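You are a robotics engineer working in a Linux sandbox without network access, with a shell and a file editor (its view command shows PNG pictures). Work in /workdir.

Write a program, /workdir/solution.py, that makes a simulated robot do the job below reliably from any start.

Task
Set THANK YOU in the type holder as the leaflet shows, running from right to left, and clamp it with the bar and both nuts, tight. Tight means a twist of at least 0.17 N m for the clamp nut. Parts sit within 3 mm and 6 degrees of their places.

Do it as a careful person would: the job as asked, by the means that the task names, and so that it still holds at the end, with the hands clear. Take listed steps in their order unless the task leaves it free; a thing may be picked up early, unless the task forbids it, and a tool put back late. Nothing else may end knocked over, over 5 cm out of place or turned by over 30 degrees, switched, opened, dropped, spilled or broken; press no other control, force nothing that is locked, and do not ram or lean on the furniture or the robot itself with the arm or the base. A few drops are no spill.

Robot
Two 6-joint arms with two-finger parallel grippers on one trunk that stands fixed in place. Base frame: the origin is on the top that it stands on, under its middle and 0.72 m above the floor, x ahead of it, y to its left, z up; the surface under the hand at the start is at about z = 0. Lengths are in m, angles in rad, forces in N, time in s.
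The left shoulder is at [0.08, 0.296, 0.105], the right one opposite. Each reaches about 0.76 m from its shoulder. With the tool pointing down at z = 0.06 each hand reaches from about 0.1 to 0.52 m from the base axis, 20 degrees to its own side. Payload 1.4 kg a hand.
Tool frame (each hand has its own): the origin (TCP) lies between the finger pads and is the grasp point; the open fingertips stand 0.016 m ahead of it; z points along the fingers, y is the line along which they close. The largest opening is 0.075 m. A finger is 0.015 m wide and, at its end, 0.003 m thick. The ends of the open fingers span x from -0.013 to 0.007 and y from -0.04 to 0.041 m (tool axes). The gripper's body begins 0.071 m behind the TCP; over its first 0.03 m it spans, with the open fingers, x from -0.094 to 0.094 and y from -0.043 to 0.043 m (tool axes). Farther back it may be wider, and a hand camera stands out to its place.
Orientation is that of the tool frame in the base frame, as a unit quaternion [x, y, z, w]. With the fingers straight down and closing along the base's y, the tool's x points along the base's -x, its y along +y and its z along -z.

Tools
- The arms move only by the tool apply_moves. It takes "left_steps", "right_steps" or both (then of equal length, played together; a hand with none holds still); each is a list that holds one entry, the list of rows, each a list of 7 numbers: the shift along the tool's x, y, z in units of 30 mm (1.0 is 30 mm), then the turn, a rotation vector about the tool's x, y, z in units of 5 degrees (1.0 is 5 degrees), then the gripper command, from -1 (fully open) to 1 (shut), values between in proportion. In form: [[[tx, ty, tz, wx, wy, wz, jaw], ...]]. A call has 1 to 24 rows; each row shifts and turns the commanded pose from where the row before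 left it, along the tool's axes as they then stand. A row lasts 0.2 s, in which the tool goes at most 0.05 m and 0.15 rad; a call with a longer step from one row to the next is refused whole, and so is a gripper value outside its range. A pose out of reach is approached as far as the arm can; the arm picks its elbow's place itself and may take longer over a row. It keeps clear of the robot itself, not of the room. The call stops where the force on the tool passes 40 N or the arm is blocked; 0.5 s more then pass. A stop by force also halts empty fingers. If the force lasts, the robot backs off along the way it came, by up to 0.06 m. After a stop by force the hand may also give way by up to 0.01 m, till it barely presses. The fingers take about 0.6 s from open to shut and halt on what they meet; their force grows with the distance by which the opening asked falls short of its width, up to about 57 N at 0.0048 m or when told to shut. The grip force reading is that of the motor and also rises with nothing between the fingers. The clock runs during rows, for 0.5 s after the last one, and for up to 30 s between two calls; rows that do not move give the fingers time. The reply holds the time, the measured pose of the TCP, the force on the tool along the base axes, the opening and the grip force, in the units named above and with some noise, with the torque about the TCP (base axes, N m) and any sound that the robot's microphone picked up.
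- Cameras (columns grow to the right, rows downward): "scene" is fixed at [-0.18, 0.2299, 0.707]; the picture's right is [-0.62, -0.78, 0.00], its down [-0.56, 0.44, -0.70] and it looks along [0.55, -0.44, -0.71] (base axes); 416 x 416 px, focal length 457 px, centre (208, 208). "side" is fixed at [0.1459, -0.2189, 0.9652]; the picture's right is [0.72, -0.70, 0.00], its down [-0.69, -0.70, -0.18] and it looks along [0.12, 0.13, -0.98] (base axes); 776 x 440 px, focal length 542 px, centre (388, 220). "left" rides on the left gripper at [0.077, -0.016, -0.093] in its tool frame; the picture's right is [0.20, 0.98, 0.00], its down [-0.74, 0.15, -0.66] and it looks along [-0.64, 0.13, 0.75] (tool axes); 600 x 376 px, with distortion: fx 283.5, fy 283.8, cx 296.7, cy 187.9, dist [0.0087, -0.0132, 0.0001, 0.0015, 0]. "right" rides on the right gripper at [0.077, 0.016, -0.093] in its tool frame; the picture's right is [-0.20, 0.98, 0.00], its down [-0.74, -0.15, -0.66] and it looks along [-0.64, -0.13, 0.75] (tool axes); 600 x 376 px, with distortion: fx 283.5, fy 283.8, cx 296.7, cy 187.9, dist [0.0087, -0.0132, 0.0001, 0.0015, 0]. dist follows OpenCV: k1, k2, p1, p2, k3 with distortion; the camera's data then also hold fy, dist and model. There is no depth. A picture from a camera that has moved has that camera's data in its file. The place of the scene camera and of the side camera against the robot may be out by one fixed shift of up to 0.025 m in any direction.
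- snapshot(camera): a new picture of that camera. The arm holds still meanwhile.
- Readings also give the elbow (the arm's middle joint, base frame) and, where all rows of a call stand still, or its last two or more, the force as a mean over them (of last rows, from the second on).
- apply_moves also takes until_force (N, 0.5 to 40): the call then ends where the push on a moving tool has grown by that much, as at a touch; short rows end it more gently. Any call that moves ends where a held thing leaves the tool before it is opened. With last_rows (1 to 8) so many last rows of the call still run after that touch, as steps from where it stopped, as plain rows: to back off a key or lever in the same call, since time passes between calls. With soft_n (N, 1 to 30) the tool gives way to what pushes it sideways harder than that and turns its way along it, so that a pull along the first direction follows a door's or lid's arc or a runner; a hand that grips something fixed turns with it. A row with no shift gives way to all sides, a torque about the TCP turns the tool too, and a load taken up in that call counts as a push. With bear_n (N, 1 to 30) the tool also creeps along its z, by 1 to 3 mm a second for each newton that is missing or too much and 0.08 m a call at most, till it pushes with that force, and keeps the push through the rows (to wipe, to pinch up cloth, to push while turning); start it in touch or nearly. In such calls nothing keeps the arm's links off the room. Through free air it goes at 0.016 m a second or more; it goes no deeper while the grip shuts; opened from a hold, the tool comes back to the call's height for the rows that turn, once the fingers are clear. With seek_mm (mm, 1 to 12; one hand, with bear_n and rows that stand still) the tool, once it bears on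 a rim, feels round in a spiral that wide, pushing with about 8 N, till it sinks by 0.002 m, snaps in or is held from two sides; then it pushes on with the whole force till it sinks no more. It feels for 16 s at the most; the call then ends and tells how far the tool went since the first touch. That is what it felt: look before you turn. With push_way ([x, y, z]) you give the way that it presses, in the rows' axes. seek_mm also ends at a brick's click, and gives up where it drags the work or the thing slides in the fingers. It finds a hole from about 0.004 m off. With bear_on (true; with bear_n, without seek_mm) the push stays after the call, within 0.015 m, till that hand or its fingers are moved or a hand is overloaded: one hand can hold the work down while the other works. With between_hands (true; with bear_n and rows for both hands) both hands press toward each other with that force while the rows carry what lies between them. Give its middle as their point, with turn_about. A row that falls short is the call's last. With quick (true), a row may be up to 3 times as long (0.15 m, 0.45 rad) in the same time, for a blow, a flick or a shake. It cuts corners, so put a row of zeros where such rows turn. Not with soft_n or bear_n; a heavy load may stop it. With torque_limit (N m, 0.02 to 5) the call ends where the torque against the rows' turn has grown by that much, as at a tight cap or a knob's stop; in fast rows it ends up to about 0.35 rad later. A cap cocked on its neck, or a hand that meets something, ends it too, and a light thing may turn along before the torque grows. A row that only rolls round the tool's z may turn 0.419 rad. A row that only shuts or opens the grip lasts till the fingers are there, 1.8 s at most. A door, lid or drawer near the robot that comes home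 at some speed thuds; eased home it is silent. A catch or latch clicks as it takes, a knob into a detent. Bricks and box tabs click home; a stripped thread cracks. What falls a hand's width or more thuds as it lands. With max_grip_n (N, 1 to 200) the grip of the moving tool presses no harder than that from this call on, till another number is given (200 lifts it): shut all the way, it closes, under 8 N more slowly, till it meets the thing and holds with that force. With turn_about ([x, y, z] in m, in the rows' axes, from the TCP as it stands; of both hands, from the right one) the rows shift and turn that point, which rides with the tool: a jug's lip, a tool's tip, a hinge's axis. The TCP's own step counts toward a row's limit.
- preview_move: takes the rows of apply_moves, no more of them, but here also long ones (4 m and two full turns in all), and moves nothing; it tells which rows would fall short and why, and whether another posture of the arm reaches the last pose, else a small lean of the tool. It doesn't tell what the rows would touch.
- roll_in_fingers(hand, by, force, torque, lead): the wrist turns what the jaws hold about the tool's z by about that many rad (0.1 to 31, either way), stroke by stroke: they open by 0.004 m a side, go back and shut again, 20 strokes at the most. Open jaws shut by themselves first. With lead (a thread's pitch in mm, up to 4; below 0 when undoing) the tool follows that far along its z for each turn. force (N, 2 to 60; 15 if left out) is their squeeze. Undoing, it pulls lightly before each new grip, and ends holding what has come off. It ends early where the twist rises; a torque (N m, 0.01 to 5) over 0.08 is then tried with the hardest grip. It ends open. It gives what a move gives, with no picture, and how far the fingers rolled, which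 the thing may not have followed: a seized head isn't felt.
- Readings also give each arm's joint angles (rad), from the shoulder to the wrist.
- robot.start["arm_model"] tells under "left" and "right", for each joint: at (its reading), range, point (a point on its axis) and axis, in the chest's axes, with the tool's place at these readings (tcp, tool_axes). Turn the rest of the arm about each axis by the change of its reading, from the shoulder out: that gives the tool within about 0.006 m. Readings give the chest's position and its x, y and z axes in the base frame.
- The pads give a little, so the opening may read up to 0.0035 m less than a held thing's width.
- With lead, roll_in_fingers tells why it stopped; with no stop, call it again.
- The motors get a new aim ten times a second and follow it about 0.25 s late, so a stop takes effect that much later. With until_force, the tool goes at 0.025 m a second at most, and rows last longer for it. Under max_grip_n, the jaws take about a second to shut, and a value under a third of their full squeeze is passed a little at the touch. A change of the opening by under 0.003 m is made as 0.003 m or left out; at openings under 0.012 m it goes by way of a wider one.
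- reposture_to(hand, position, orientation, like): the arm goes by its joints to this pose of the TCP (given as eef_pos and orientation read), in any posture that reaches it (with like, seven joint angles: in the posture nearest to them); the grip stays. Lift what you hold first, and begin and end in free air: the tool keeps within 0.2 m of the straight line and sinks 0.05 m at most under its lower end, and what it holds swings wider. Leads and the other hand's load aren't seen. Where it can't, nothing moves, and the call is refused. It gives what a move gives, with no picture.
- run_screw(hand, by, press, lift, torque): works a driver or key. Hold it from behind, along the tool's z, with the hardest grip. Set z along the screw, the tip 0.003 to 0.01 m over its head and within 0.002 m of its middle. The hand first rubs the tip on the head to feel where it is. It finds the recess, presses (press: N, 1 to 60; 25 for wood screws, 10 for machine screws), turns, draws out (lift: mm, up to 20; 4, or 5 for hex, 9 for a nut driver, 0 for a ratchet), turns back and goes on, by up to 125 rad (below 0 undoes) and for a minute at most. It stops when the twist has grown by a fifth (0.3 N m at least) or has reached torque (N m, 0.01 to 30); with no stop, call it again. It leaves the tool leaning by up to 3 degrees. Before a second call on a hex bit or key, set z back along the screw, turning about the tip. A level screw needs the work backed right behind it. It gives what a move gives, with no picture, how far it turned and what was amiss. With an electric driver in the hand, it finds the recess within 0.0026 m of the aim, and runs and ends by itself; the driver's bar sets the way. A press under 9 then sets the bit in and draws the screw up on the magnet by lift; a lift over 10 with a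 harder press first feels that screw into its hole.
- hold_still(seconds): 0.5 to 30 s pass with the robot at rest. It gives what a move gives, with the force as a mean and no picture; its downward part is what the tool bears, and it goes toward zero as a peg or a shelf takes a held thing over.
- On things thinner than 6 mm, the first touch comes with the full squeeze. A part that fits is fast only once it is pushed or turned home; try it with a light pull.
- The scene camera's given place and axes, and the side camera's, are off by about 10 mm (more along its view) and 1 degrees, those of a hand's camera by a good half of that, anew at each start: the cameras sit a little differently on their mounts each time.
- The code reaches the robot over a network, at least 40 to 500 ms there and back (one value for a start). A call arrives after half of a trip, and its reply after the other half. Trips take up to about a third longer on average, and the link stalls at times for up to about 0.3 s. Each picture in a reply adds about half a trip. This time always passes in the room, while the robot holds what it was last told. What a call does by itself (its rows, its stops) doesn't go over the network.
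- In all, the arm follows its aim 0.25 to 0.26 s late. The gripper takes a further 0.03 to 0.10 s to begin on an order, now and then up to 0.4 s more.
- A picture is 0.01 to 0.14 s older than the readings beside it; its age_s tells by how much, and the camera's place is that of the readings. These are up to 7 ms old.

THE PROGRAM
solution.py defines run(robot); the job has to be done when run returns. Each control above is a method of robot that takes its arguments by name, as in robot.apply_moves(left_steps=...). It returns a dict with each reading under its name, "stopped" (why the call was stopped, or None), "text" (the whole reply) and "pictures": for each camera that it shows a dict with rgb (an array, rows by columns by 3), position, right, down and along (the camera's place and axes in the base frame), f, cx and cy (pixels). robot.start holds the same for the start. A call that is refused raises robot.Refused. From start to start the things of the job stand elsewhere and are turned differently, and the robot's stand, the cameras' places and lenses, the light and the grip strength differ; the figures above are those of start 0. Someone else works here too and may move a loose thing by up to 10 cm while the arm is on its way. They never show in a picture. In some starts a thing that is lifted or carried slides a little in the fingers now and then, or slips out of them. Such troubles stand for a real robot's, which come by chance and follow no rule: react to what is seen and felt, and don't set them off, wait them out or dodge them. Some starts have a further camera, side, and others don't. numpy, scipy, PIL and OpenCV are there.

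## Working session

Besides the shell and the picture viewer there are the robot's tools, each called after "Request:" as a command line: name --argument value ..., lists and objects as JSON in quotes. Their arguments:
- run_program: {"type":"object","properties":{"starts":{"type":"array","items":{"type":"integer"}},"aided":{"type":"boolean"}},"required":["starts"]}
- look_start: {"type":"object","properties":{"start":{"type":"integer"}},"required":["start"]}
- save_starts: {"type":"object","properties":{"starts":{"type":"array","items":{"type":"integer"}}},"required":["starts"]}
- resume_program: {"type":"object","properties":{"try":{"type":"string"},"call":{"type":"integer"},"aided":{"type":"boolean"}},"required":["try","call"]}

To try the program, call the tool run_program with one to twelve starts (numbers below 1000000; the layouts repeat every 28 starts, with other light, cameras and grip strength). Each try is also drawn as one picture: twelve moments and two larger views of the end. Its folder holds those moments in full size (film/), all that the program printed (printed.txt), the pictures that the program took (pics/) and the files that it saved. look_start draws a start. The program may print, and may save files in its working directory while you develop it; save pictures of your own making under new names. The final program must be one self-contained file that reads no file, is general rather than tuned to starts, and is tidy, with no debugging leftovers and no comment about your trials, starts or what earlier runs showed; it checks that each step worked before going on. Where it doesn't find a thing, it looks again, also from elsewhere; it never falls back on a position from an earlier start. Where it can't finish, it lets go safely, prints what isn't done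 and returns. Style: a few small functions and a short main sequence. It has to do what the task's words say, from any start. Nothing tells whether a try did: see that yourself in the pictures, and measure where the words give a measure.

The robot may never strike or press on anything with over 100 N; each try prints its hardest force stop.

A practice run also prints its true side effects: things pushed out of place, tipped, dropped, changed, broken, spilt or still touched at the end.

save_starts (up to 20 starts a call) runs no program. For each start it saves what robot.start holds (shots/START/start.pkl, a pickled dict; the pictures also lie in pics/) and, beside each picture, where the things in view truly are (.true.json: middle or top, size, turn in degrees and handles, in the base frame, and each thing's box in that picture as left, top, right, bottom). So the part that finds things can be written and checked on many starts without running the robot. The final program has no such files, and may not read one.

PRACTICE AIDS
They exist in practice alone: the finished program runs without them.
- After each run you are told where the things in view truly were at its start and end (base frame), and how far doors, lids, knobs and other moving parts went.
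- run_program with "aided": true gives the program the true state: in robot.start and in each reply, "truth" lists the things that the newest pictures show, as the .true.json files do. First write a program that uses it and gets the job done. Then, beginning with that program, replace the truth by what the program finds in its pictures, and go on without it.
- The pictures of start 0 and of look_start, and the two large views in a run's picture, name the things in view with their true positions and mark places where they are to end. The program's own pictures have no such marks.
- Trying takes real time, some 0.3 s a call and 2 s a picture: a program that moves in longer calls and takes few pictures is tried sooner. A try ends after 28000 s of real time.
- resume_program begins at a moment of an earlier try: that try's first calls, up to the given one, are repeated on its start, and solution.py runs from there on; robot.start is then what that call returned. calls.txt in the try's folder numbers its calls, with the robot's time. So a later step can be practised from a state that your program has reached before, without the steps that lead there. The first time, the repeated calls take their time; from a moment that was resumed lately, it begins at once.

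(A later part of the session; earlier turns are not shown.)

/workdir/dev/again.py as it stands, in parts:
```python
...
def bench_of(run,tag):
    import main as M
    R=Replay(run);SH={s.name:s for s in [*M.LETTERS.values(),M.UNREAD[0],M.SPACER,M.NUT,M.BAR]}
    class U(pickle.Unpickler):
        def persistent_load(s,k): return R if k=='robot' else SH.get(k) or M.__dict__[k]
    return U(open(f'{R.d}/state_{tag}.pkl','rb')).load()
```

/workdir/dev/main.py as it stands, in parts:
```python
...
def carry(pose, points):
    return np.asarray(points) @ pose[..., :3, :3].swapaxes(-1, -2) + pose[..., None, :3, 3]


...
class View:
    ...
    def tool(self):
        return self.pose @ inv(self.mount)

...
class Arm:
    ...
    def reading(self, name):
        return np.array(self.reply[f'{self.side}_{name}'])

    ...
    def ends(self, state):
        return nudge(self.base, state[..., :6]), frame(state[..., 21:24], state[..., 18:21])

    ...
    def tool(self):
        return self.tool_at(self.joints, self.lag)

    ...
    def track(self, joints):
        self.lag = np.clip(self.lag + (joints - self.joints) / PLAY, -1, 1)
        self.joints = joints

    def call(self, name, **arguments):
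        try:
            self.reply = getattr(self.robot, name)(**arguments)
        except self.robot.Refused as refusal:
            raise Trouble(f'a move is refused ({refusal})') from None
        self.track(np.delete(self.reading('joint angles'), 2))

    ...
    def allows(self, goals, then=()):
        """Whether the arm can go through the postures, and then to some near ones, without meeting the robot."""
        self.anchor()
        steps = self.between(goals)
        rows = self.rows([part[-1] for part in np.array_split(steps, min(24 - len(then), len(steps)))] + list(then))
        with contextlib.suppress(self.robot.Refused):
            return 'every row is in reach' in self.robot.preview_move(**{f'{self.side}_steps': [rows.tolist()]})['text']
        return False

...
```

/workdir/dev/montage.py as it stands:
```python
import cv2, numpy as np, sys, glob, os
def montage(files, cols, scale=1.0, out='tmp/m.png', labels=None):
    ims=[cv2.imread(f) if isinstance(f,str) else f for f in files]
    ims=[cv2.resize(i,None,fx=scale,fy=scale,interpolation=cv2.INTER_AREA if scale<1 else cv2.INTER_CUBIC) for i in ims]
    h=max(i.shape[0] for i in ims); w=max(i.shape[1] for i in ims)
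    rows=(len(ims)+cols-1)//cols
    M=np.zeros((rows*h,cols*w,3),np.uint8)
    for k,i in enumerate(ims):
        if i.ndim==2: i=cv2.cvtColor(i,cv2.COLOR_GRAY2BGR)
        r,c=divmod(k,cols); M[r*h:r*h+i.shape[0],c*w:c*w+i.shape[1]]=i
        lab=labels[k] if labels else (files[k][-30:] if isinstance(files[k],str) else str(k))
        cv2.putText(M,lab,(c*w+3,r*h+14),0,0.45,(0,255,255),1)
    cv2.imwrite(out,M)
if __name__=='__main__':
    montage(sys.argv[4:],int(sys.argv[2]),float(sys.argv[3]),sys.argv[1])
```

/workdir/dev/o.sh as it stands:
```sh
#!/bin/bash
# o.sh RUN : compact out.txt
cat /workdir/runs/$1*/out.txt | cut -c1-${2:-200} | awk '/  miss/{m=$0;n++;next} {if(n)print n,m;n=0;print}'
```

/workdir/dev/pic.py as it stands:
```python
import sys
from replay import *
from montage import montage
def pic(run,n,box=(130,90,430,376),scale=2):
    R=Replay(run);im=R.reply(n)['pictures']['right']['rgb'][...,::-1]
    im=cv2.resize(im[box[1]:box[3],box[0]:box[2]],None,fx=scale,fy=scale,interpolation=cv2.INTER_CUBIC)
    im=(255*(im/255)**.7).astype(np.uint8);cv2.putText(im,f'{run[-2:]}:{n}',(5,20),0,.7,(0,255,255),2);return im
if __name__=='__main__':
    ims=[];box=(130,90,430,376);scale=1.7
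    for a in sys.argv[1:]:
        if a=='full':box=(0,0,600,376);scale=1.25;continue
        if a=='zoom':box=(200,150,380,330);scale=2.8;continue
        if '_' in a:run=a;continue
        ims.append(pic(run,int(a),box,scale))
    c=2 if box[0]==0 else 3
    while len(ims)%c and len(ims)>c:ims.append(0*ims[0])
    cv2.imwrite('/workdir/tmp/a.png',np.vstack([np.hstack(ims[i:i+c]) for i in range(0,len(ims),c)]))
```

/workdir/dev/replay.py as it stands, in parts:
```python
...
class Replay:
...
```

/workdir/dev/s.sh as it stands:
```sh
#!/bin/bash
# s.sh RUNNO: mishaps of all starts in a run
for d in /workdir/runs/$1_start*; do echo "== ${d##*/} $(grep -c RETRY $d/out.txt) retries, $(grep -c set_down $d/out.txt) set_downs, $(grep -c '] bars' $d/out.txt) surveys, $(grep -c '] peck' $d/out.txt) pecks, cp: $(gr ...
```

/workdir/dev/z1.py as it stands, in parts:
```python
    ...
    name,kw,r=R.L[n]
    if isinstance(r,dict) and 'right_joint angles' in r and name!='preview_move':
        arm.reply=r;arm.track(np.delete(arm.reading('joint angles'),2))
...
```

Request:
run_program --starts '[65,68,70,72,74,81,83,87]'

```text
start 65: the program ran to its end; ended at 2110 s after 1162 calls; force stops 0; side effects: none; picture: runs/034_start65/film.png
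truly, at the start (base frame, m): type holder middle [0.311, -0.113, 0.025], turned -45.0 degrees; blank spacer middle [0.078, -0.071, 0.01], turned 95.0 degrees; letter t type middle [0.503, -0.273, 0.02], turned -16.0 degrees; letter h type middle [0.203, 0.019, 0.02], turned -45.0 degrees; letter a type middle [0.401, -0.263, 0.02], turned -45.0 degrees; letter n type middle [0.479, -0.204, 0.02], turned -170.0 degrees; letter k type middle [0.168, 0.055, 0.02], turned -45.0 degrees; blank spacer middle [0.261, 0.202, 0.005], turned 139.0 degrees; letter y type middle [0.457, -0.343, 0.02], turned 34.0 degrees; letter o type middle [0.161, -0.023, 0.02], turned -45.0 degrees; letter u type middle [0.246, 0.032, 0.02], turned 33.0 degrees; blank spacer middle [0.487, -0.311, 0.018], turned -48.0 degrees; clamp bar middle [0.396, -0.028, 0.024], turned -45.0 degrees; clamp nut middle [0.296, 0.096, 0.012], turned -152.0 degrees; clamp nut middle [0.494, -0.08, 0.012], turned -94.0 degrees; foil type project board middle [0.343, -0.081, 0.009], turned -45.0 degrees
truly, at the end (base frame, m): type holder middle [0.311, -0.114, 0.025], turned -45.0 degrees; blank spacer middle [0.262, -0.067, 0.03], turned -45.0 degrees; letter t type middle [0.35, -0.157, 0.032], turned -45.0 degrees; letter h type middle [0.34, -0.147, 0.032], turned -45.0 degrees; letter a type middle [0.329, -0.136, 0.032], turned -45.0 degrees; letter n type middle [0.319, -0.125, 0.032], turned -45.0 degrees; letter k type middle [0.308, -0.114, 0.032], turned -45.0 degrees; blank spacer middle [0.3, -0.106, 0.03], turned -45.0 degrees; letter y type middle [0.292, -0.098, 0.032], turned -45.0 degrees; letter o type middle [0.281, -0.087, 0.032], turned -45.0 degrees; letter u type middle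 [0.271, -0.076, 0.032], turned -45.0 degrees; blank spacer middle [0.358, -0.165, 0.03], turned -45.0 degrees; clamp bar middle [0.296, -0.129, 0.036], turned -45.0 degrees; clamp nut middle [0.369, -0.203, 0.038], turned 67.0 degrees; clamp nut middle [0.223, -0.055, 0.038], turned -103.0 degrees; foil type project board middle [0.343, -0.082, 0.009], turned -45.0 degrees
real 3662 cpu 297 | [1162] THANK YOU is set and clamped.

start 68: the program ran to its end; ended at 2046 s after 1091 calls; force stops 0; side effects: none; picture: runs/034_start68/film.png
truly, at the start (base frame, m): type holder middle [0.311, -0.113, 0.025], turned -45.0 degrees; blank spacer middle [0.153, -0.092, 0.005], turned -16.0 degrees; letter t type middle [0.479, -0.256, 0.02], turned -45.0 degrees; letter h type middle [0.199, -0.002, 0.02], turned -179.0 degrees; letter a type middle [0.384, -0.262, 0.02], turned -69.0 degrees; letter n type middle [0.512, -0.164, 0.02], turned -75.0 degrees; letter k type middle [0.168, 0.055, 0.02], turned -45.0 degrees; blank spacer middle [0.21, 0.097, 0.018], turned -45.0 degrees; letter y type middle [0.437, -0.299, 0.02], turned -45.0 degrees; letter o type middle [0.161, -0.023, 0.02], turned -45.0 degrees; letter u type middle [0.256, 0.038, 0.02], turned 72.0 degrees; blank spacer middle [0.605, -0.227, 0.005], turned -78.0 degrees; clamp bar middle [0.395, -0.016, 0.014], turned 102.0 degrees; clamp nut middle [0.291, 0.093, 0.012], turned -12.0 degrees; clamp nut middle [0.538, -0.093, 0.01], turned 75.0 degrees; foil type project board middle [0.343, -0.081, 0.009], turned -45.0 degrees
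truly, at the end (base frame, m): type holder middle [0.311, -0.114, 0.025], turned -45.0 degrees; blank spacer middle [0.358, -0.165, 0.03], turned -45.0 degrees; letter t type middle [0.35, -0.156, 0.032], turned -45.0 degrees; letter h type middle [0.34, -0.146, 0.032], turned -45.0 degrees; letter a type middle [0.329, -0.136, 0.032], turned -45.0 degrees; letter n type middle [0.319, -0.125, 0.032], turned -45.0 degrees; letter k type middle [0.308, -0.114, 0.032], turned -45.0 degrees; blank spacer middle [0.3, -0.106, 0.03], turned -45.0 degrees; letter y type middle [0.292, -0.097, 0.032], turned -45.0 degrees; letter o type middle [0.281, -0.087, 0.032], turned -45.0 degrees; letter u type middle [0.271, -0.076, 0.032], turned -45.0 degrees; blank spacer middle [0.262, -0.067, 0.03], turned -45.0 degrees; clamp bar middle [0.296, -0.129, 0.036], turned 135.0 degrees; clamp nut middle [0.223, -0.055, 0.038], turned 157.0 degrees; clamp nut middle [0.369, -0.203, 0.038], turned 59.0 degrees; foil type project board middle [0.343, -0.082, 0.009], turned -45.0 degrees
real 3576 cpu 276 | [1091] THANK YOU is set and clamped.

start 70: the program ran to its end; ended at 2534 s after 1151 calls; force stops 0; side effects: none; picture: runs/034_start70/film.png
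truly, at the start (base frame, m): type holder middle [0.346, -0.148, 0.025], turned -45.0 degrees; blank spacer middle [0.14, -0.085, 0.005], turned 160.0 degrees; letter t type middle [0.567, -0.302, 0.02], turned -119.0 degrees; letter h type middle [0.246, -0.021, 0.02], turned -159.0 degrees; letter a type middle [0.419, -0.302, 0.02], turned 115.0 degrees; letter n type middle [0.484, -0.188, 0.02], turned 28.0 degrees; letter k type middle [0.203, 0.019, 0.02], turned -45.0 degrees; blank spacer middle [0.246, 0.062, 0.018], turned -45.0 degrees; letter y type middle [0.446, -0.328, 0.02], turned -9.0 degrees; letter o type middle [0.196, -0.058, 0.02], turned -45.0 degrees; letter u type middle [0.303, -0.012, 0.02], turned 35.0 degrees; blank spacer middle [0.588, -0.268, 0.018], turned -67.0 degrees; clamp bar middle [0.431, -0.064, 0.024], turned -45.0 degrees; clamp nut middle [0.315, 0.077, 0.012], turned -45.0 degrees; clamp nut middle [0.578, -0.221, 0.012], turned -61.0 degrees; foil type project board middle [0.378, -0.117, 0.009], turned -45.0 degrees
truly, at the end (base frame, m): type holder middle [0.347, -0.149, 0.025], turned -45.0 degrees; blank spacer middle [0.335, -0.141, 0.03], turned -45.0 degrees; letter t type middle [0.385, -0.191, 0.032], turned -45.0 degrees; letter h type middle [0.376, -0.181, 0.032], turned -45.0 degrees; letter a type middle [0.365, -0.17, 0.032], turned -45.0 degrees; letter n type middle [0.354, -0.16, 0.032], turned -45.0 degrees; letter k type middle [0.344, -0.149, 0.032], turned -45.0 degrees; blank spacer middle [0.297, -0.102, 0.03], turned -45.0 degrees; letter y type middle [0.327, -0.132, 0.032], turned -45.0 degrees; letter o type middle [0.316, -0.122, 0.032], turned -45.0 degrees; letter u type middle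 [0.305, -0.111, 0.032], turned -45.0 degrees; blank spacer middle [0.394, -0.199, 0.03], turned -45.0 degrees; clamp bar middle [0.33, -0.164, 0.036], turned -45.0 degrees; clamp nut middle [0.258, -0.09, 0.038], turned -53.0 degrees; clamp nut middle [0.404, -0.238, 0.038], turned 54.0 degrees; foil type project board middle [0.378, -0.117, 0.009], turned -45.0 degrees
real 4045 cpu 377 | [1151] THANK YOU is set and clamped.

start 72: the program ran to its end; ended at 1992 s after 1174 calls; force stops 0; side effects: none; picture: runs/034_start72/film.png
truly, at the start (base frame, m): type holder middle [0.311, -0.113, 0.025], turned -45.0 degrees; blank spacer middle [0.094, -0.179, 0.01], turned -112.0 degrees; letter t type middle [0.53, -0.293, 0.016], turned 24.0 degrees; letter h type middle [0.203, 0.019, 0.02], turned -45.0 degrees; letter a type middle [0.401, -0.263, 0.02], turned -45.0 degrees; letter n type middle [0.493, -0.206, 0.02], turned 9.0 degrees; letter k type middle [0.168, 0.055, 0.02], turned -45.0 degrees; blank spacer middle [0.29, 0.186, 0.01], turned 175.0 degrees; letter y type middle [0.437, -0.332, 0.02], turned -27.0 degrees; letter o type middle [0.161, -0.023, 0.02], turned -45.0 degrees; letter u type middle [0.246, 0.062, 0.02], turned -45.0 degrees; blank spacer middle [0.551, -0.241, 0.018], turned 122.0 degrees; clamp bar middle [0.396, -0.028, 0.024], turned -45.0 degrees; clamp nut middle [0.279, 0.112, 0.012], turned -45.0 degrees; clamp nut middle [0.498, -0.115, 0.012], turned 114.0 degrees; foil type project board middle [0.343, -0.081, 0.009], turned -45.0 degrees
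truly, at the end (base frame, m): type holder middle [0.311, -0.114, 0.025], turned -45.0 degrees; blank spacer middle [0.262, -0.067, 0.03], turned -45.0 degrees; letter t type middle [0.35, -0.156, 0.032], turned -45.0 degrees; letter h type middle [0.34, -0.146, 0.032], turned -45.0 degrees; letter a type middle [0.33, -0.135, 0.032], turned -45.0 degrees; letter n type middle [0.319, -0.124, 0.032], turned -45.0 degrees; letter k type middle [0.308, -0.114, 0.032], turned -45.0 degrees; blank spacer middle [0.358, -0.164, 0.03], turned -45.0 degrees; letter y type middle [0.292, -0.097, 0.032], turned -45.0 degrees; letter o type middle [0.281, -0.087, 0.032], turned -45.0 degrees; letter u type middle [0.27, -0.076, 0.032], turned -45.0 degrees; blank spacer middle [0.3, -0.106, 0.03], turned -45.0 degrees; clamp bar middle [0.296, -0.128, 0.036], turned -45.0 degrees; clamp nut middle [0.223, -0.055, 0.038], turned -51.0 degrees; clamp nut middle [0.369, -0.203, 0.038], turned -15.0 degrees; foil type project board middle [0.343, -0.082, 0.009], turned -45.0 degrees
real 3540 cpu 226 | [1174] THANK YOU is set and clamped.

start 74: the program ran to its end; ended at 2066 s after 1109 calls; force stops 0; side effects: none; picture: runs/034_start74/film.png
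truly, at the start (base frame, m): type holder middle [0.311, -0.113, 0.025], turned -45.0 degrees; blank spacer middle [0.1, -0.17, 0.01], turned 122.0 degrees; letter t type middle [0.504, -0.265, 0.02], turned -9.0 degrees; letter h type middle [0.203, 0.019, 0.02], turned -45.0 degrees; letter a type middle [0.453, -0.284, 0.02], turned -45.0 degrees; letter n type middle [0.501, -0.21, 0.02], turned -45.0 degrees; letter k type middle [0.168, 0.055, 0.02], turned -45.0 degrees; blank spacer middle [0.21, 0.097, 0.018], turned -45.0 degrees; letter y type middle [0.463, -0.332, 0.02], turned 180.0 degrees; letter o type middle [0.191, -0.03, 0.02], turned -39.0 degrees; letter u type middle [0.282, 0.061, 0.02], turned -90.0 degrees; blank spacer middle [0.581, -0.181, 0.018], turned -81.0 degrees; clamp bar middle [0.396, -0.028, 0.024], turned -45.0 degrees; clamp nut middle [0.294, 0.164, 0.004], turned -46.0 degrees; clamp nut middle [0.523, -0.061, 0.004], turned 72.0 degrees; foil type project board middle [0.343, -0.081, 0.009], turned -45.0 degrees
truly, at the end (base frame, m): type holder middle [0.311, -0.113, 0.025], turned -45.0 degrees; blank spacer middle [0.3, -0.105, 0.03], turned -45.0 degrees; letter t type middle [0.35, -0.156, 0.032], turned -45.0 degrees; letter h type middle [0.34, -0.146, 0.032], turned -45.0 degrees; letter a type middle [0.329, -0.135, 0.032], turned -45.0 degrees; letter n type middle [0.318, -0.124, 0.032], turned -45.0 degrees; letter k type middle [0.308, -0.114, 0.032], turned -45.0 degrees; blank spacer middle [0.262, -0.067, 0.03], turned -44.0 degrees; letter y type middle [0.291, -0.097, 0.032], turned -45.0 degrees; letter o type middle [0.281, -0.086, 0.032], turned -45.0 degrees; letter u type middle [0.27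, -0.076, 0.032], turned -45.0 degrees; blank spacer middle [0.358, -0.164, 0.03], turned -45.0 degrees; clamp bar middle [0.295, -0.129, 0.036], turned -45.0 degrees; clamp nut middle [0.369, -0.203, 0.038], turned -53.0 degrees; clamp nut middle [0.222, -0.055, 0.038], turned 125.0 degrees; foil type project board middle [0.343, -0.081, 0.009], turned -45.0 degrees
real 3549 cpu 400 | [1109] THANK YOU is set and clamped.

start 81: the program ran to its end; ended at 1984 s after 1064 calls; force stops 0; side effects: none; picture: runs/034_start81/film.png
truly, at the start (base frame, m): type holder middle [0.311, -0.101, 0.025], turned -46.0 degrees; blank spacer middle [0.064, -0.159, 0.01], turned 68.0 degrees; letter t type middle [0.482, -0.33, 0.012], turned 20.0 degrees; letter h type middle [0.199, 0.022, 0.02], turned 36.0 degrees; letter a type middle [0.399, -0.253, 0.02], turned -46.0 degrees; letter n type middle [0.479, -0.191, 0.02], turned 176.0 degrees; letter k type middle [0.169, 0.068, 0.02], turned -46.0 degrees; blank spacer middle [0.212, 0.11, 0.018], turned -46.0 degrees; letter y type middle [0.434, -0.288, 0.02], turned -46.0 degrees; letter o type middle [0.165, -0.044, 0.02], turned -154.0 degrees; letter u type middle [0.293, 0.034, 0.02], turned 50.0 degrees; blank spacer middle [0.612, -0.208, 0.01], turned -23.0 degrees; clamp bar middle [0.397, -0.018, 0.024], turned -46.0 degrees; clamp nut middle [0.281, 0.124, 0.012], turned -46.0 degrees; clamp nut middle [0.527, -0.139, 0.012], turned 6.0 degrees; foil type project board middle [0.343, -0.07, 0.009], turned -46.0 degrees
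truly, at the end (base frame, m): type holder middle [0.311, -0.102, 0.025], turned -46.0 degrees; blank spacer middle [0.3, -0.094, 0.03], turned -46.0 degrees; letter t type middle [0.35, -0.145, 0.032], turned -46.0 degrees; letter h type middle [0.34, -0.135, 0.032], turned -46.0 degrees; letter a type middle [0.329, -0.124, 0.032], turned -46.0 degrees; letter n type middle [0.318, -0.113, 0.032], turned -46.0 degrees; letter k type middle [0.308, -0.102, 0.032], turned -46.0 degrees; blank spacer middle [0.262, -0.055, 0.03], turned -46.0 degrees; letter y type middle [0.292, -0.085, 0.032], turned -46.0 degrees; letter o type middle [0.281, -0.075, 0.032], turned -46.0 degrees; letter u type middle [0.271, -0.064, 0.032], turned -46.0 degrees; blank spacer middle [0.358, -0.153, 0.03], turned -46.0 degrees; clamp bar middle [0.296, -0.118, 0.036], turned -46.0 degrees; clamp nut middle [0.223, -0.043, 0.038], turned -59.0 degrees; clamp nut middle [0.368, -0.192, 0.038], turned 13.0 degrees; foil type project board middle [0.343, -0.07, 0.009], turned -46.0 degrees
real 3301 cpu 227 | [1064] THANK YOU is set and clamped.

start 83: the program ran to its end; ended at 1233 s after 798 calls; force stops 0; side effects: none; picture: runs/034_start83/film.png
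truly, at the start (base frame, m): type holder middle [0.276, -0.219, 0.025], turned -45.0 degrees; blank spacer middle [0.082, -0.16, 0.005], turned -147.0 degrees; letter t type middle [0.465, -0.361, 0.02], turned 87.0 degrees; letter h type middle [0.168, -0.087, 0.02], turned -45.0 degrees; letter a type middle [0.366, -0.369, 0.02], turned -45.0 degrees; letter n type middle [0.416, -0.289, 0.02], turned -140.0 degrees; letter k type middle [0.133, -0.051, 0.02], turned -45.0 degrees; blank spacer middle [0.175, -0.009, 0.018], turned -45.0 degrees; letter y type middle [0.401, -0.405, 0.02], turned -45.0 degrees; letter o type middle [0.126, -0.129, 0.02], turned -45.0 degrees; letter u type middle [0.236, -0.054, 0.02], turned -12.0 degrees; blank spacer middle [0.544, -0.323, 0.018], turned 110.0 degrees; clamp bar middle [0.424, -0.136, 0.014], turned -49.0 degrees; clamp nut middle [0.281, 0.021, 0.011], turned -36.0 degrees; clamp nut middle [0.489, -0.171, 0.004], turned 175.0 degrees; foil type project board middle [0.308, -0.187, 0.009], turned -45.0 degrees
truly, at the end (base frame, m): type holder middle [0.276, -0.22, 0.025], turned -45.0 degrees; blank spacer middle [0.082, -0.16, 0.005], turned -147.0 degrees; letter t type middle [0.315, -0.262, 0.032], turned -45.0 degrees; letter h type middle [0.305, -0.252, 0.032], turned -45.0 degrees; letter a type middle [0.294, -0.242, 0.032], turned -45.0 degrees; letter n type middle [0.283, -0.23, 0.032], turned -45.0 degrees; letter k type middle [0.273, -0.22, 0.032], turned -45.0 degrees; blank spacer middle [0.264, -0.212, 0.03], turned -45.0 degrees; letter y type middle [0.256, -0.203, 0.032], turned -45.0 degrees; letter o type middle [0.245, -0.193, 0.032], turned -45.0 degrees; letter u type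 middle [0.235, -0.182, 0.032], turned -45.0 degrees; blank spacer middle [0.323, -0.27, 0.03], turned -45.0 degrees; clamp bar middle [0.424, -0.137, 0.014], turned -49.0 degrees; clamp nut middle [0.281, 0.021, 0.01], turned -35.0 degrees; clamp nut middle [0.489, -0.171, 0.004], turned 175.0 degrees; foil type project board middle [0.308, -0.188, 0.009], turned -45.0 degrees
real 2203 cpu 446 | [798] Stopped, as right hand out of reach, approached as far as the arm can. Not done: the spacer at place 11 from the right, the bar, the right nut, the left nut.

start 87: the program ran to its end; ended at 1215 s after 606 calls; force stops 0; side effects: none; picture: runs/034_start87/film.png
truly, at the start (base frame, m): type holder middle [0.311, -0.113, 0.025], turned -45.0 degrees; blank spacer middle [0.139, -0.081, 0.005], turned 29.0 degrees; letter t type middle [0.567, -0.258, 0.015], turned 56.0 degrees; letter h type middle [0.195, 0.002, 0.02], turned 107.0 degrees; letter a type middle [0.4, -0.24, 0.02], turned -2.0 degrees; letter n type middle [0.47, -0.157, 0.02], turned 64.0 degrees; letter k type middle [0.168, 0.055, 0.02], turned -45.0 degrees; blank spacer middle [0.21, 0.097, 0.018], turned -45.0 degrees; letter y type middle [0.465, -0.375, 0.012], turned -148.0 degrees; letter o type middle [0.161, -0.023, 0.02], turned -45.0 degrees; letter u type middle [0.282, 0.028, 0.02], turned -50.0 degrees; blank spacer middle [0.563, -0.182, 0.018], turned 76.0 degrees; clamp bar middle [0.396, -0.028, 0.024], turned -45.0 degrees; clamp nut middle [0.332, 0.125, 0.004], turned 46.0 degrees; clamp nut middle [0.499, -0.08, 0.012], turned 159.0 degrees; foil type project board middle [0.343, -0.081, 0.009], turned -45.0 degrees
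truly, at the end (base frame, m): type holder middle [0.311, -0.113, 0.025], turned -45.0 degrees; blank spacer middle [0.139, -0.081, 0.005], turned 29.0 degrees; letter t type middle [0.35, -0.156, 0.032], turned -45.0 degrees; letter h type middle [0.34, -0.146, 0.032], turned -45.0 degrees; letter a type middle [0.329, -0.135, 0.032], turned -45.0 degrees; letter n type middle [0.318, -0.124, 0.032], turned -45.0 degrees; letter k type middle [0.308, -0.114, 0.032], turned -45.0 degrees; blank spacer middle [0.3, -0.106, 0.03], turned -45.0 degrees; letter y type middle [0.291, -0.097, 0.032], turned -45.0 degrees; letter o type middle [0.423, -0.235, 0.018], turned 180.0 degrees; letter u type middle [0.282, 0.028, 0.02], turned -50.0 degrees; blank spacer middle [0.358, -0.164, 0.03], turned -45.0 degrees; clamp bar middle [0.396, -0.028, 0.024], turned -45.0 degrees; clamp nut middle [0.332, 0.125, 0.004], turned 46.0 degrees; clamp nut middle [0.498, -0.08, 0.012], turned 159.0 degrees; foil type project board middle [0.343, -0.081, 0.009], turned -45.0 degrees
real 2053 cpu 359 | [606] Stopped, as there is no way to grip the unread letter. Not done: the O at place 9 from the right, the U at place 10 from the right, the spacer at place 11 from the right, the bar, the right nut,
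```

```bash
cd /workdir; dev/s.sh 034; dev/o.sh 034_start87 170 | sed -n '/CHECKPOINT 8/,$p' | head -70
```

```text
== 034_start65 3 retries, 4 set_downs, 1 surveys, 3 pecks, cp: 69 116 193 240 279 326 367 480 521 558 596 675 729 968 
[1162] THANK YOU is set and clamped.
== 034_start68 2 retries, 5 set_downs, 1 surveys, 5 pecks, cp: 64 173 210 253 290 335 377 423 469 517 559 663 738 927 
[1091] THANK YOU is set and clamped.
== 034_start70 0 retries, 4 set_downs, 2 surveys, 4 pecks, cp: 63 144 213 256 297 338 455 526 569 609 654 692 741 957 
[92] seat_type: a pose is out of reach
[1151] THANK YOU is set and clamped.
== 034_start72 2 retries, 2 set_downs, 1 surveys, 3 pecks, cp: 67 114 169 212 249 289 325 555 593 633 677 760 810 983 
[473] seat_type: right hand out of reach, approached as far as the arm can
[1174] THANK YOU is set and clamped.
== 034_start74 0 retries, 4 set_downs, 2 surveys, 3 pecks, cp: 65 142 181 216 257 374 416 484 528 565 602 645 698 907 
[1109] THANK YOU is set and clamped.
== 034_start81 3 retries, 3 set_downs, 1 surveys, 3 pecks, cp: 66 121 158 298 334 375 415 505 543 579 619 666 724 882 
[178] seat_type: stopped in row 7 (right hand): the held thing left the tool; the commanded pose is now the measured one
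[1064] THANK YOU is set and clamped.
== 034_start83 0 retries, 0 set_downs, 2 surveys, 0 pecks, cp: 72 171 293 336 373 417 456 497 535 576 619 
[87] seat_type: stopped in row 10 (right hand): the arm was blocked (arm near the robot's body); the commanded pose is now the mea
[127] seat_type: there is no way to a pose
[648] seat_type: right hand out of reach, approached as far as the arm can
[684] seat_type: right hand out of reach, approached as far as the arm can
[719] seat_type: right hand out of reach, approached as far as the arm can
[756] seat_type: right hand out of reach, approached as far as the arm can
[793] seat_type: right hand out of reach, approached as far as the arm can
[798] Stopped, as right hand out of reach, approached as far as the arm can. Not done: the spacer at place 11 from the right, the 
== 034_start87 1 retries, 4 set_downs, 1 surveys, 0 pecks, cp: 65 106 178 229 266 308 349 392 496 
[520] seat_type: stopped in row 6 (right hand): the held thing left the tool; the commanded pose is now the measured one
[571] seat_type: there is no way to grip the unread letter
[581] seat_type: there is no way to grip the unread letter
[592] seat_type: there is no way to grip the unread letter
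[602] seat_type: there is no way to grip the unread letter
[606] Stopped, as there is no way to grip the unread letter. Not done: the O at place 9 from the right, the U at place 10 from the
[496] CHECKPOINT 8 call 496 t 889.8
[506] examine True O O [-170.05  -42.48   19.14] 0 145 0.75 3
[506] plan O 0 0.5 [0.01 3.34] tool z [ 0.  0. -1.] [-1.1  2.5 28.5]
[510] sight O [ 0.15  0.07 -0.12  0.32  0.02 -0.17] 57 0.77 0.81
1 [511]   miss [ 1.57  0.56 -1.    0.11 -0.26 -0.01]
[512] sight O [-0.13 -0.09 -0.15 -0.11  0.09 -0.1 ] 56 0.76 0.79
2 [514]   miss [-0.04  0.58  0.44  0.19  0.28 -0.2 ]
[518] hold O [ 0.35  0.13 -0.01  0.14 -0.07 -0.14] 53 53 0.8 0.017 
[520] seat_type: stopped in row 6 (right hand): the held thing left the tool; the commanded pose is now the measured one
[534] examine False O spacer [-169.99  -31.11   10.88] 82 -2 0.32 3
[534] examine True None unread letter [-155.55    0.29   15.98] 89 71 0.7 3
[534] plan unread letter 144 14.3 [0.02 3.36] tool z [-0.01  0.01 -1.  ] [-16.4   2.5  16.8]
[537] sight unread letter [ 0.28 -0.09  0.06  0.44  0.22  0.14] 19 0.63 0.75
1 [538]   miss [-0.2   0.65 -0.96 -0.   -0.07  0.27]
[539] sight unread letter [-0.1   0.12 -0.17  0.82  0.03 -0.78] 24 0.67 0.76
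8 [547]   miss [ 0.31 -1.31 -0.93 -1.2   0.65 -0.04]
[551] hold unread letter [ -2.49  -0.87  11.56  -1.64 -23.19  -1.1 ] -3 3 0.48 0.0153 MOVED
[553] set_down 0 [171.19  -2.07   9.78] [-0.11  0.19  0.97] [-0.38  0.71 -0.6 ]
[554] hold unread letter [ -6.21  -0.7    6.9   -0.37 -14.1   -0.  ] 2 6 0.55 0.0153 MOVED
2 [556]   miss [-0.5  -0.66 -1.28 -0.14  0.27 -0.21]
[571] examine True unread letter unread letter [166.61  -7.55  18.61] 112 86 0.77 3
[571] plan unread letter 144 inf [inf inf] tool z [ 0.65 -0.65  0.38] [-4.4  2.5 26.8]
[571] seat_type: there is no way to grip the unread letter
[581] examine True unread letter unread letter [166.69  -7.55  18.57] 113 70 0.69 3
[581] plan unread letter 144 inf [inf inf] tool z [ 0.64 -0.66  0.39] [-4.4  2.5 26.8]
[581] seat_type: there is no way to grip the unread letter
[592] examine True unread letter unread letter [166.63  -7.55  18.62] 112 87 0.74 3
[592] plan unread letter 144 inf [inf inf] tool z [ 0.65 -0.66  0.38] [-4.4  2.5 26.8]
[592] seat_type: there is no way to grip the unread letter
[602] examine True unread letter unread letter [166.64  -7.53  18.53] 113 70 0.69 3
[602] plan unread letter 144 inf [inf inf] tool z [ 0.64 -0.66  0.39] [-4.4  2.5 26.8]
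[602] seat_type: there is no way to grip the unread letter
[606] Stopped, as there is no way to grip the unread letter. Not done: the O at place 9 from the right, the U at place 10 from the right, the spacer at place 11 from the 
```

```bash
cd /workdir; dev/o.sh 034_start83 170 | sed -n '/CHECKPOINT 10/,$p' | head -70
```

```text
[619] CHECKPOINT 10 call 619 t 1001.9
[630] examine True spacer spacer [-179.53  -95.03    4.96] 89 59 0.77 2
[630] plan spacer 144 25.7 [10.26 13.59] tool z [-0.   -0.01 -1.  ] [-16.4   2.5  20.5]
[648] seat_type: right hand out of reach, approached as far as the arm can
[662] examine True spacer spacer [-179.39  -94.96    4.76] 90 44 0.68 2
[662] plan spacer 144 31.1 [15.58 18.91] tool z [-0.  0. -1.] [-15.3   2.5  20.5]
[683] sight spacer [-0.02  0.07  0.07  0.16 -0.11 -0.32] 29 0.75 0.54
[684] seat_type: right hand out of reach, approached as far as the arm can
[698] examine True spacer spacer [-179.33  -94.85    4.93] 90 54 0.76 2
[698] plan spacer 144 31.3 [13.75 17.08] tool z [-0.06  0.5  -0.86] [-14.79   2.5   22.8 ]
[719] seat_type: right hand out of reach, approached as far as the arm can
[733] examine True spacer spacer [-179.4   -94.83    4.76] 90 42 0.7 2
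[733] plan spacer 144 35.9 [18.41 21.74] tool z [-0.06  0.5  -0.87] [-14.79   2.5   22.8 ]
[756] seat_type: right hand out of reach, approached as far as the arm can
[770] examine True spacer spacer [-179.44  -94.85    4.78] 90 43 0.71 2
[770] plan spacer 144 40.9 [23.36 26.69] tool z [-0.06  0.5  -0.87] [-14.79   2.5   22.8 ]
[793] seat_type: right hand out of reach, approached as far as the arm can
[798] Stopped, as right hand out of reach, approached as far as the arm can. Not done: the spacer at place 11 from the right, the bar, the right nut, the left nut.
```

```bash
cd /workdir/dev; OMP_NUM_THREADS=1 python3 pic.py 034_start87 537 539 551 554 568 571
```

```text
Traceback (most recent call last):
  File "/workdir/dev/pic.py", line 14, in <module>
    ims.append(pic(run,int(a),box,scale))
               ~~~^^^^^^^^^^^^^^^^^^^^^^
  File "/workdir/dev/pic.py", line 5, in pic
    R=Replay(run);im=R.reply(n)['pictures']['right']['rgb'][...,::-1]
                     ~~~~~~~~~~~~~~~~~~~~~~^^^^^^^^^
KeyError: 'right'
```

View /workdir/tmp/a.png

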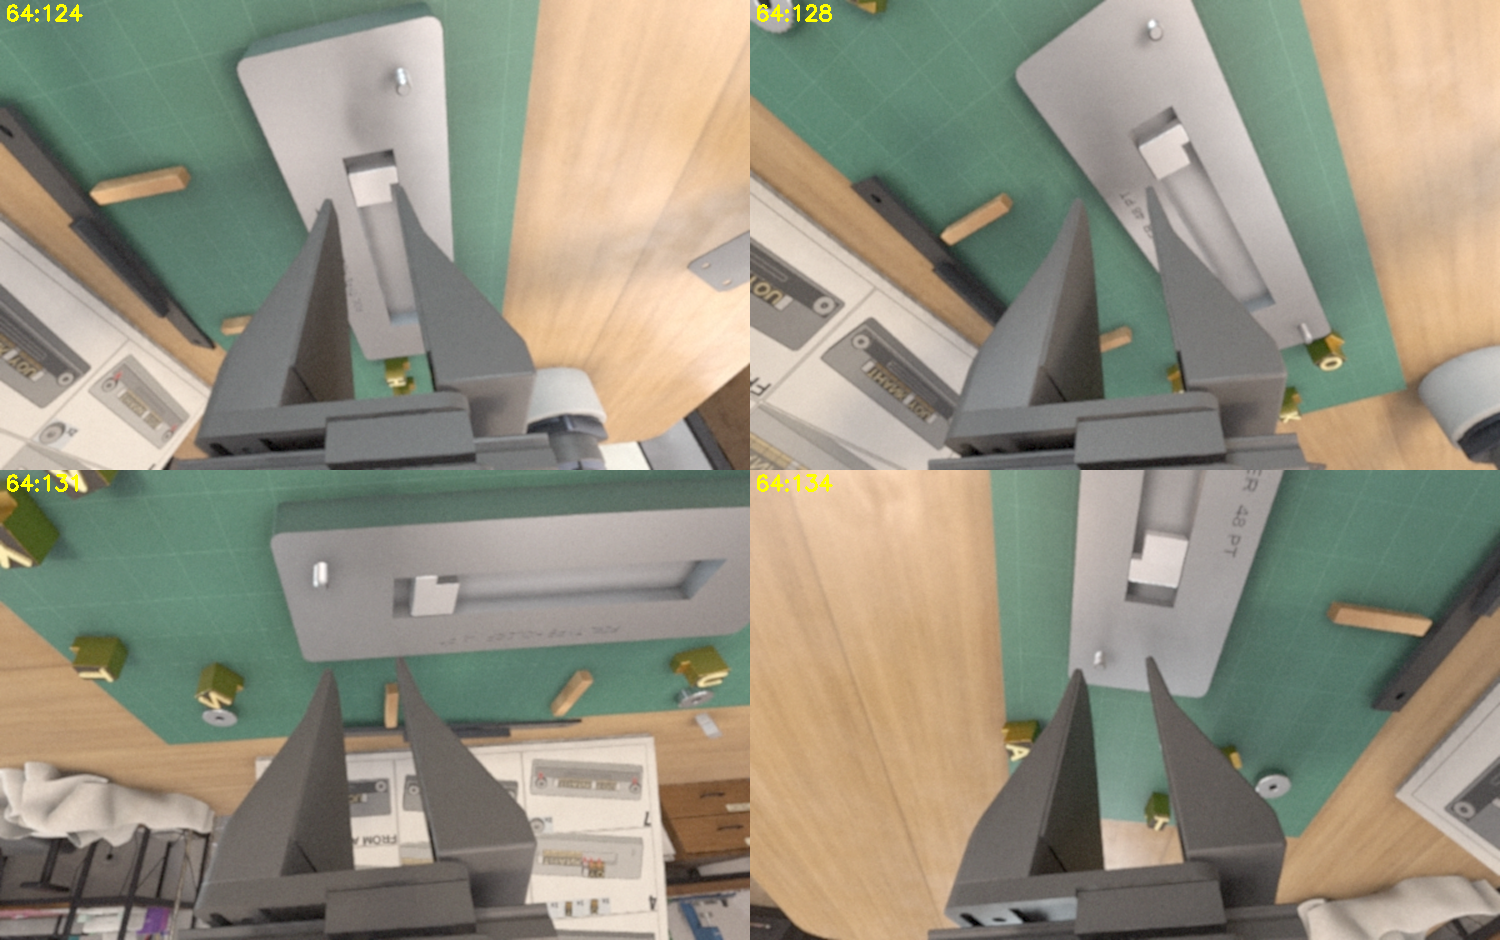

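```bash
cd /workdir/dev; sed -n 518,575p ../runs/034_start87/calls.txt | grep snapshot | cut -d' ' -f1 | tr '\n' ' '; OMP_NUM_THREADS=1 python3 pic.py 034_start87 534 537 539 551 554 571
```

```text
518 527 530 534 537 539 551 554 564 567 571 575 
```

View /workdir/tmp/a.png

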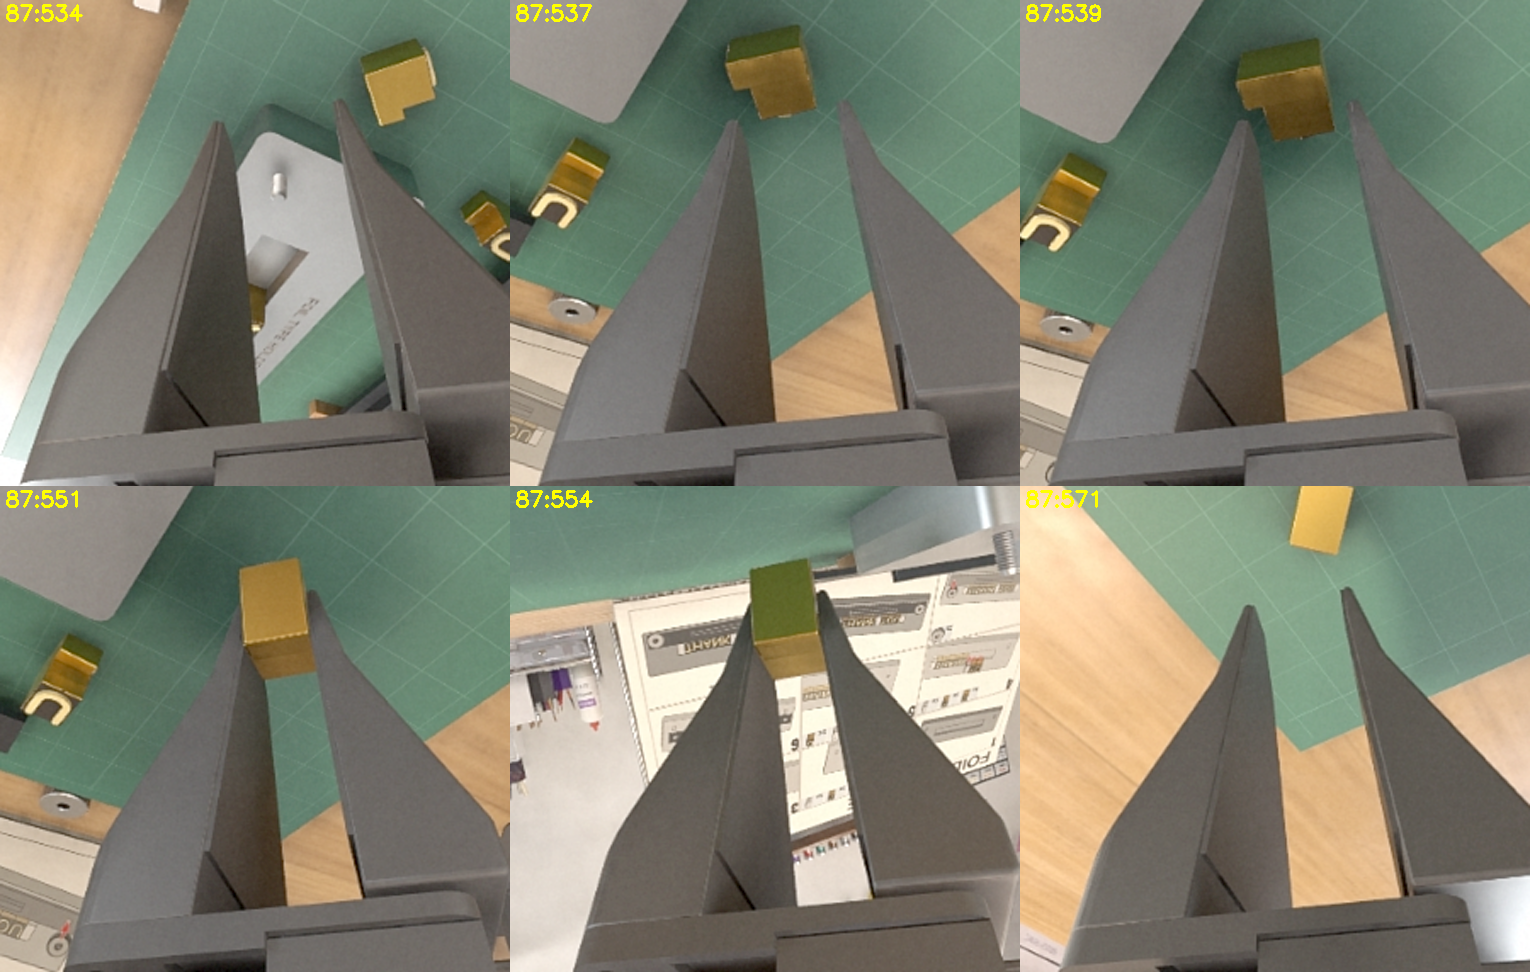

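```bash
cd /workdir/dev; cat > z4.py <<'E'
from again import *
import main as M
np.set_printoptions(suppress=True,linewidth=200,precision=2)
run,tag,a,b=sys.argv[1],sys.argv[2],int(sys.argv[3]),int(sys.argv[4])
arm=bench_of(run,tag).arm
R=Replay(run);print('base',M.carry(arm.ends(arm.state)[0],arm.chain.points)[0]*1000)
for n in range(a,b+1):
    name,kw,r=R.L[n]
    if name=='preview_move':print(n,(r['text'] if isinstance(r,dict) else r)[:330].replace('\n',' '))
    elif isinstance(r,dict) and 'right_joint angles' in r:
        arm.reply=r;arm.track(np.delete(arm.reading('joint angles'),2))
        print(n,name,arm.tool[:3,3]*1000,arm.tool[:3,2],arm.joints,{k:str(v)[:250] for k,v in r.items() if 'reach' in k},r['stopped'])
E
OMP_NUM_THREADS=1 python3 z4.py 034_start83 10 630 649; OMP_NUM_THREADS=1 python3 z4.py 034_start83 10 680 684;  OMP_NUM_THREADS=1 python3 z4.py 034_start83 0 85 88
```

```text
base [-103.75 -216.54   62.96]
630 right hand would fall short: row 24 (row 24: the arm would meet the robot's body; short by 0.004 m and 0.0 rad; no clear posture reaches the last pose from here; it does with the tool turned by [-0.524, 0.052, 0.07] rad about the base axes)
631 right hand would fall short: row 16, 20 (row 16: the arm would meet the robot's body; short by 0.025 m and 0.017 rad; no clear posture reaches the last pose from here)
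632 right hand would fall short: row 17, 21 (row 17: the arm would meet the robot's body; short by 0.019 m and 0.017 rad; no clear posture reaches the last pose from here)
633 right hand would fall short: row 17, 21, 24 (row 17: the arm would meet the robot's body; short by 0.029 m and 0.035 rad; no clear posture reaches the last pose from here)
634 right hand would fall short: row 16, 17, 21, 24 (row 16: the arm would meet the robot's body; short by 0.022 m and 0.0 rad; no clear posture reaches the last pose from here)
635 right hand would fall short: row 16, 17, 21, 24 (row 16: the arm would meet the robot's body; short by 0.016 m and 0.0 rad; no clear posture reaches the last pose from here)
636 right hand would fall short: row 16, 17, 18, 19, 20, 21, 22, 23, 24 (row 16: the arm would meet the robot's body; short by 0.029 m and 0.0 rad; no clear posture reaches the last pose from here; it does with the tool turned by [-0.401, 0.332, -0.017] rad about the base axes)
637 right hand would fall short: row 16, 17, 18, 19, 20, 21, 22, 23, 24 (row 16: the arm would meet the robot's body; short by 0.026 m and 0.0 rad; no clear posture reaches the last pose from here; it does with the tool turned by [-0.401, 0.332, -0.017] rad about the base axes)
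638 right hand would fall short: row 16, 17, 18, 19, 20, 21, 22, 23, 24 (row 16: the arm would meet the robot's body; short by 0.026 m and 0.0 rad; no clear posture reaches the last pose from here; it does with the tool turned by [-0.401, 0.332, -0.017] rad about the base axes)
639 right hand would fall short: row 16, 17, 18, 19, 20, 21, 22, 23, 24 (row 16: the arm would meet the robot's body; short by 0.019 m and 0.052 rad; no clear posture reaches the last pose from here; it does with the tool turned by [-0.401, 0.332, -0.017] rad about the base axes)
640 right hand would fall short: row 17, 21 (row 17: the arm would meet the robot's body; short by 0.021 m and 0.017 rad; no clear posture reaches the last pose from here; it does with the tool turned by [-0.524, -0.052, -0.07] rad about the base axes)
641 right hand would fall short: row 17, 20, 21, 22, 24 (row 17: the arm would meet the robot's body; short by 0.028 m and 0.035 rad; no clear posture reaches the last pose from here; it does with the tool turned by [-0.524, -0.052, -0.07] rad about the base axes)
642 right hand would fall short: row 17, 20, 21, 22, 24 (row 17: the arm would meet the robot's body; short by 0.019 m and 0.017 rad; no clear posture reaches the last pose from here; it does with the tool turned by [-0.524, -0.052, -0.07] rad about the base axes)
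643 right hand would fall short: row 17, 20, 21, 22, 24 (row 17: the arm would meet the robot's body; short by 0.019 m and 0.017 rad; no clear posture reaches the last pose from here; it does with the tool turned by [-0.524, -0.052, -0.07] rad about the base axes)
644 right hand would fall short: row 16, 17, 18, 19, 20, 21, 22, 23, 24 (row 16: the arm would meet the robot's body; short by 0.018 m and 0.0 rad; no clear posture reaches the last pose from here)
645 right hand would fall short: row 16, 17, 18, 19, 20, 21, 22, 23, 24 (row 16: the arm would meet the robot's body; short by 0.014 m and 0.0 rad; no clear posture reaches the last pose from here)
646 right hand would fall short: row 16, 17, 18, 19, 20, 21, 22, 23, 24 (row 16: the arm would meet the robot's body; short by 0.017 m and 0.0 rad; no clear posture reaches the last pose from here)
647 every row is in reach
648 apply_moves [-176.26 -105.69   77.43] [-0.   -0.01 -1.  ] [ 1.24 -0.37  2.32  1.25  1.55  0.31] {'right hand out of reach, approached as far as the arm can': "row 18 (row 18: the arm would meet the robot's body; short by 0.03 m and 0.0 rad)"} None
649 reposture_to [-176.38 -105.76   77.66] [-0.   -0.01 -1.  ] [ 1.24 -0.37  2.32  1.24  1.55  0.31] {} None
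base [-103.75 -216.54   62.96]
680 every row is in reach
681 apply_moves [-144.99  -73.04  100.93] [ 0.03  0.02 -1.  ] [ 1.25 -0.35  2.22  1.32  1.59 -0.58] {} None
682 apply_moves [-177.72 -101.92   47.49] [-0.  0. -1.] [ 1.24 -0.34  2.42  1.1   1.55  0.32] {} None
684 apply_moves [-176.84 -103.54   41.2 ] [-0.  0. -1.] [ 1.24 -0.34  2.45  1.07  1.55  0.32] {'right hand out of reach, approached as far as the arm can': "row 2 (row 2: the arm would meet the robot's body; short by 0.008 m and 0.0 rad)"} None
base [-103.86 -216.52   60.85]
85 right hand would fall short: row 22, 23 (row 22: the arm would meet the robot's body; short by 0.005 m and 0.017 rad; no clear posture reaches the last pose from here; it does with the tool turned by [-0.227, 0.105, 0.035] rad about the base axes)
86 every row is in reach
87 apply_moves [-172.76 -106.02   84.75] [ 0.01 -0.01 -1.  ] [ 1.23 -0.39  2.3   1.28  1.55  0.3 ] {} stopped in row 10 (right hand): the arm was blocked (arm near the robot's body); the commanded pose is now the measured one
88 reposture_to [-172.76 -106.02   84.75] [ 0.01 -0.01 -1.  ] [ 1.23 -0.39  2.3   1.28  1.55  0.3 ] {} None
```

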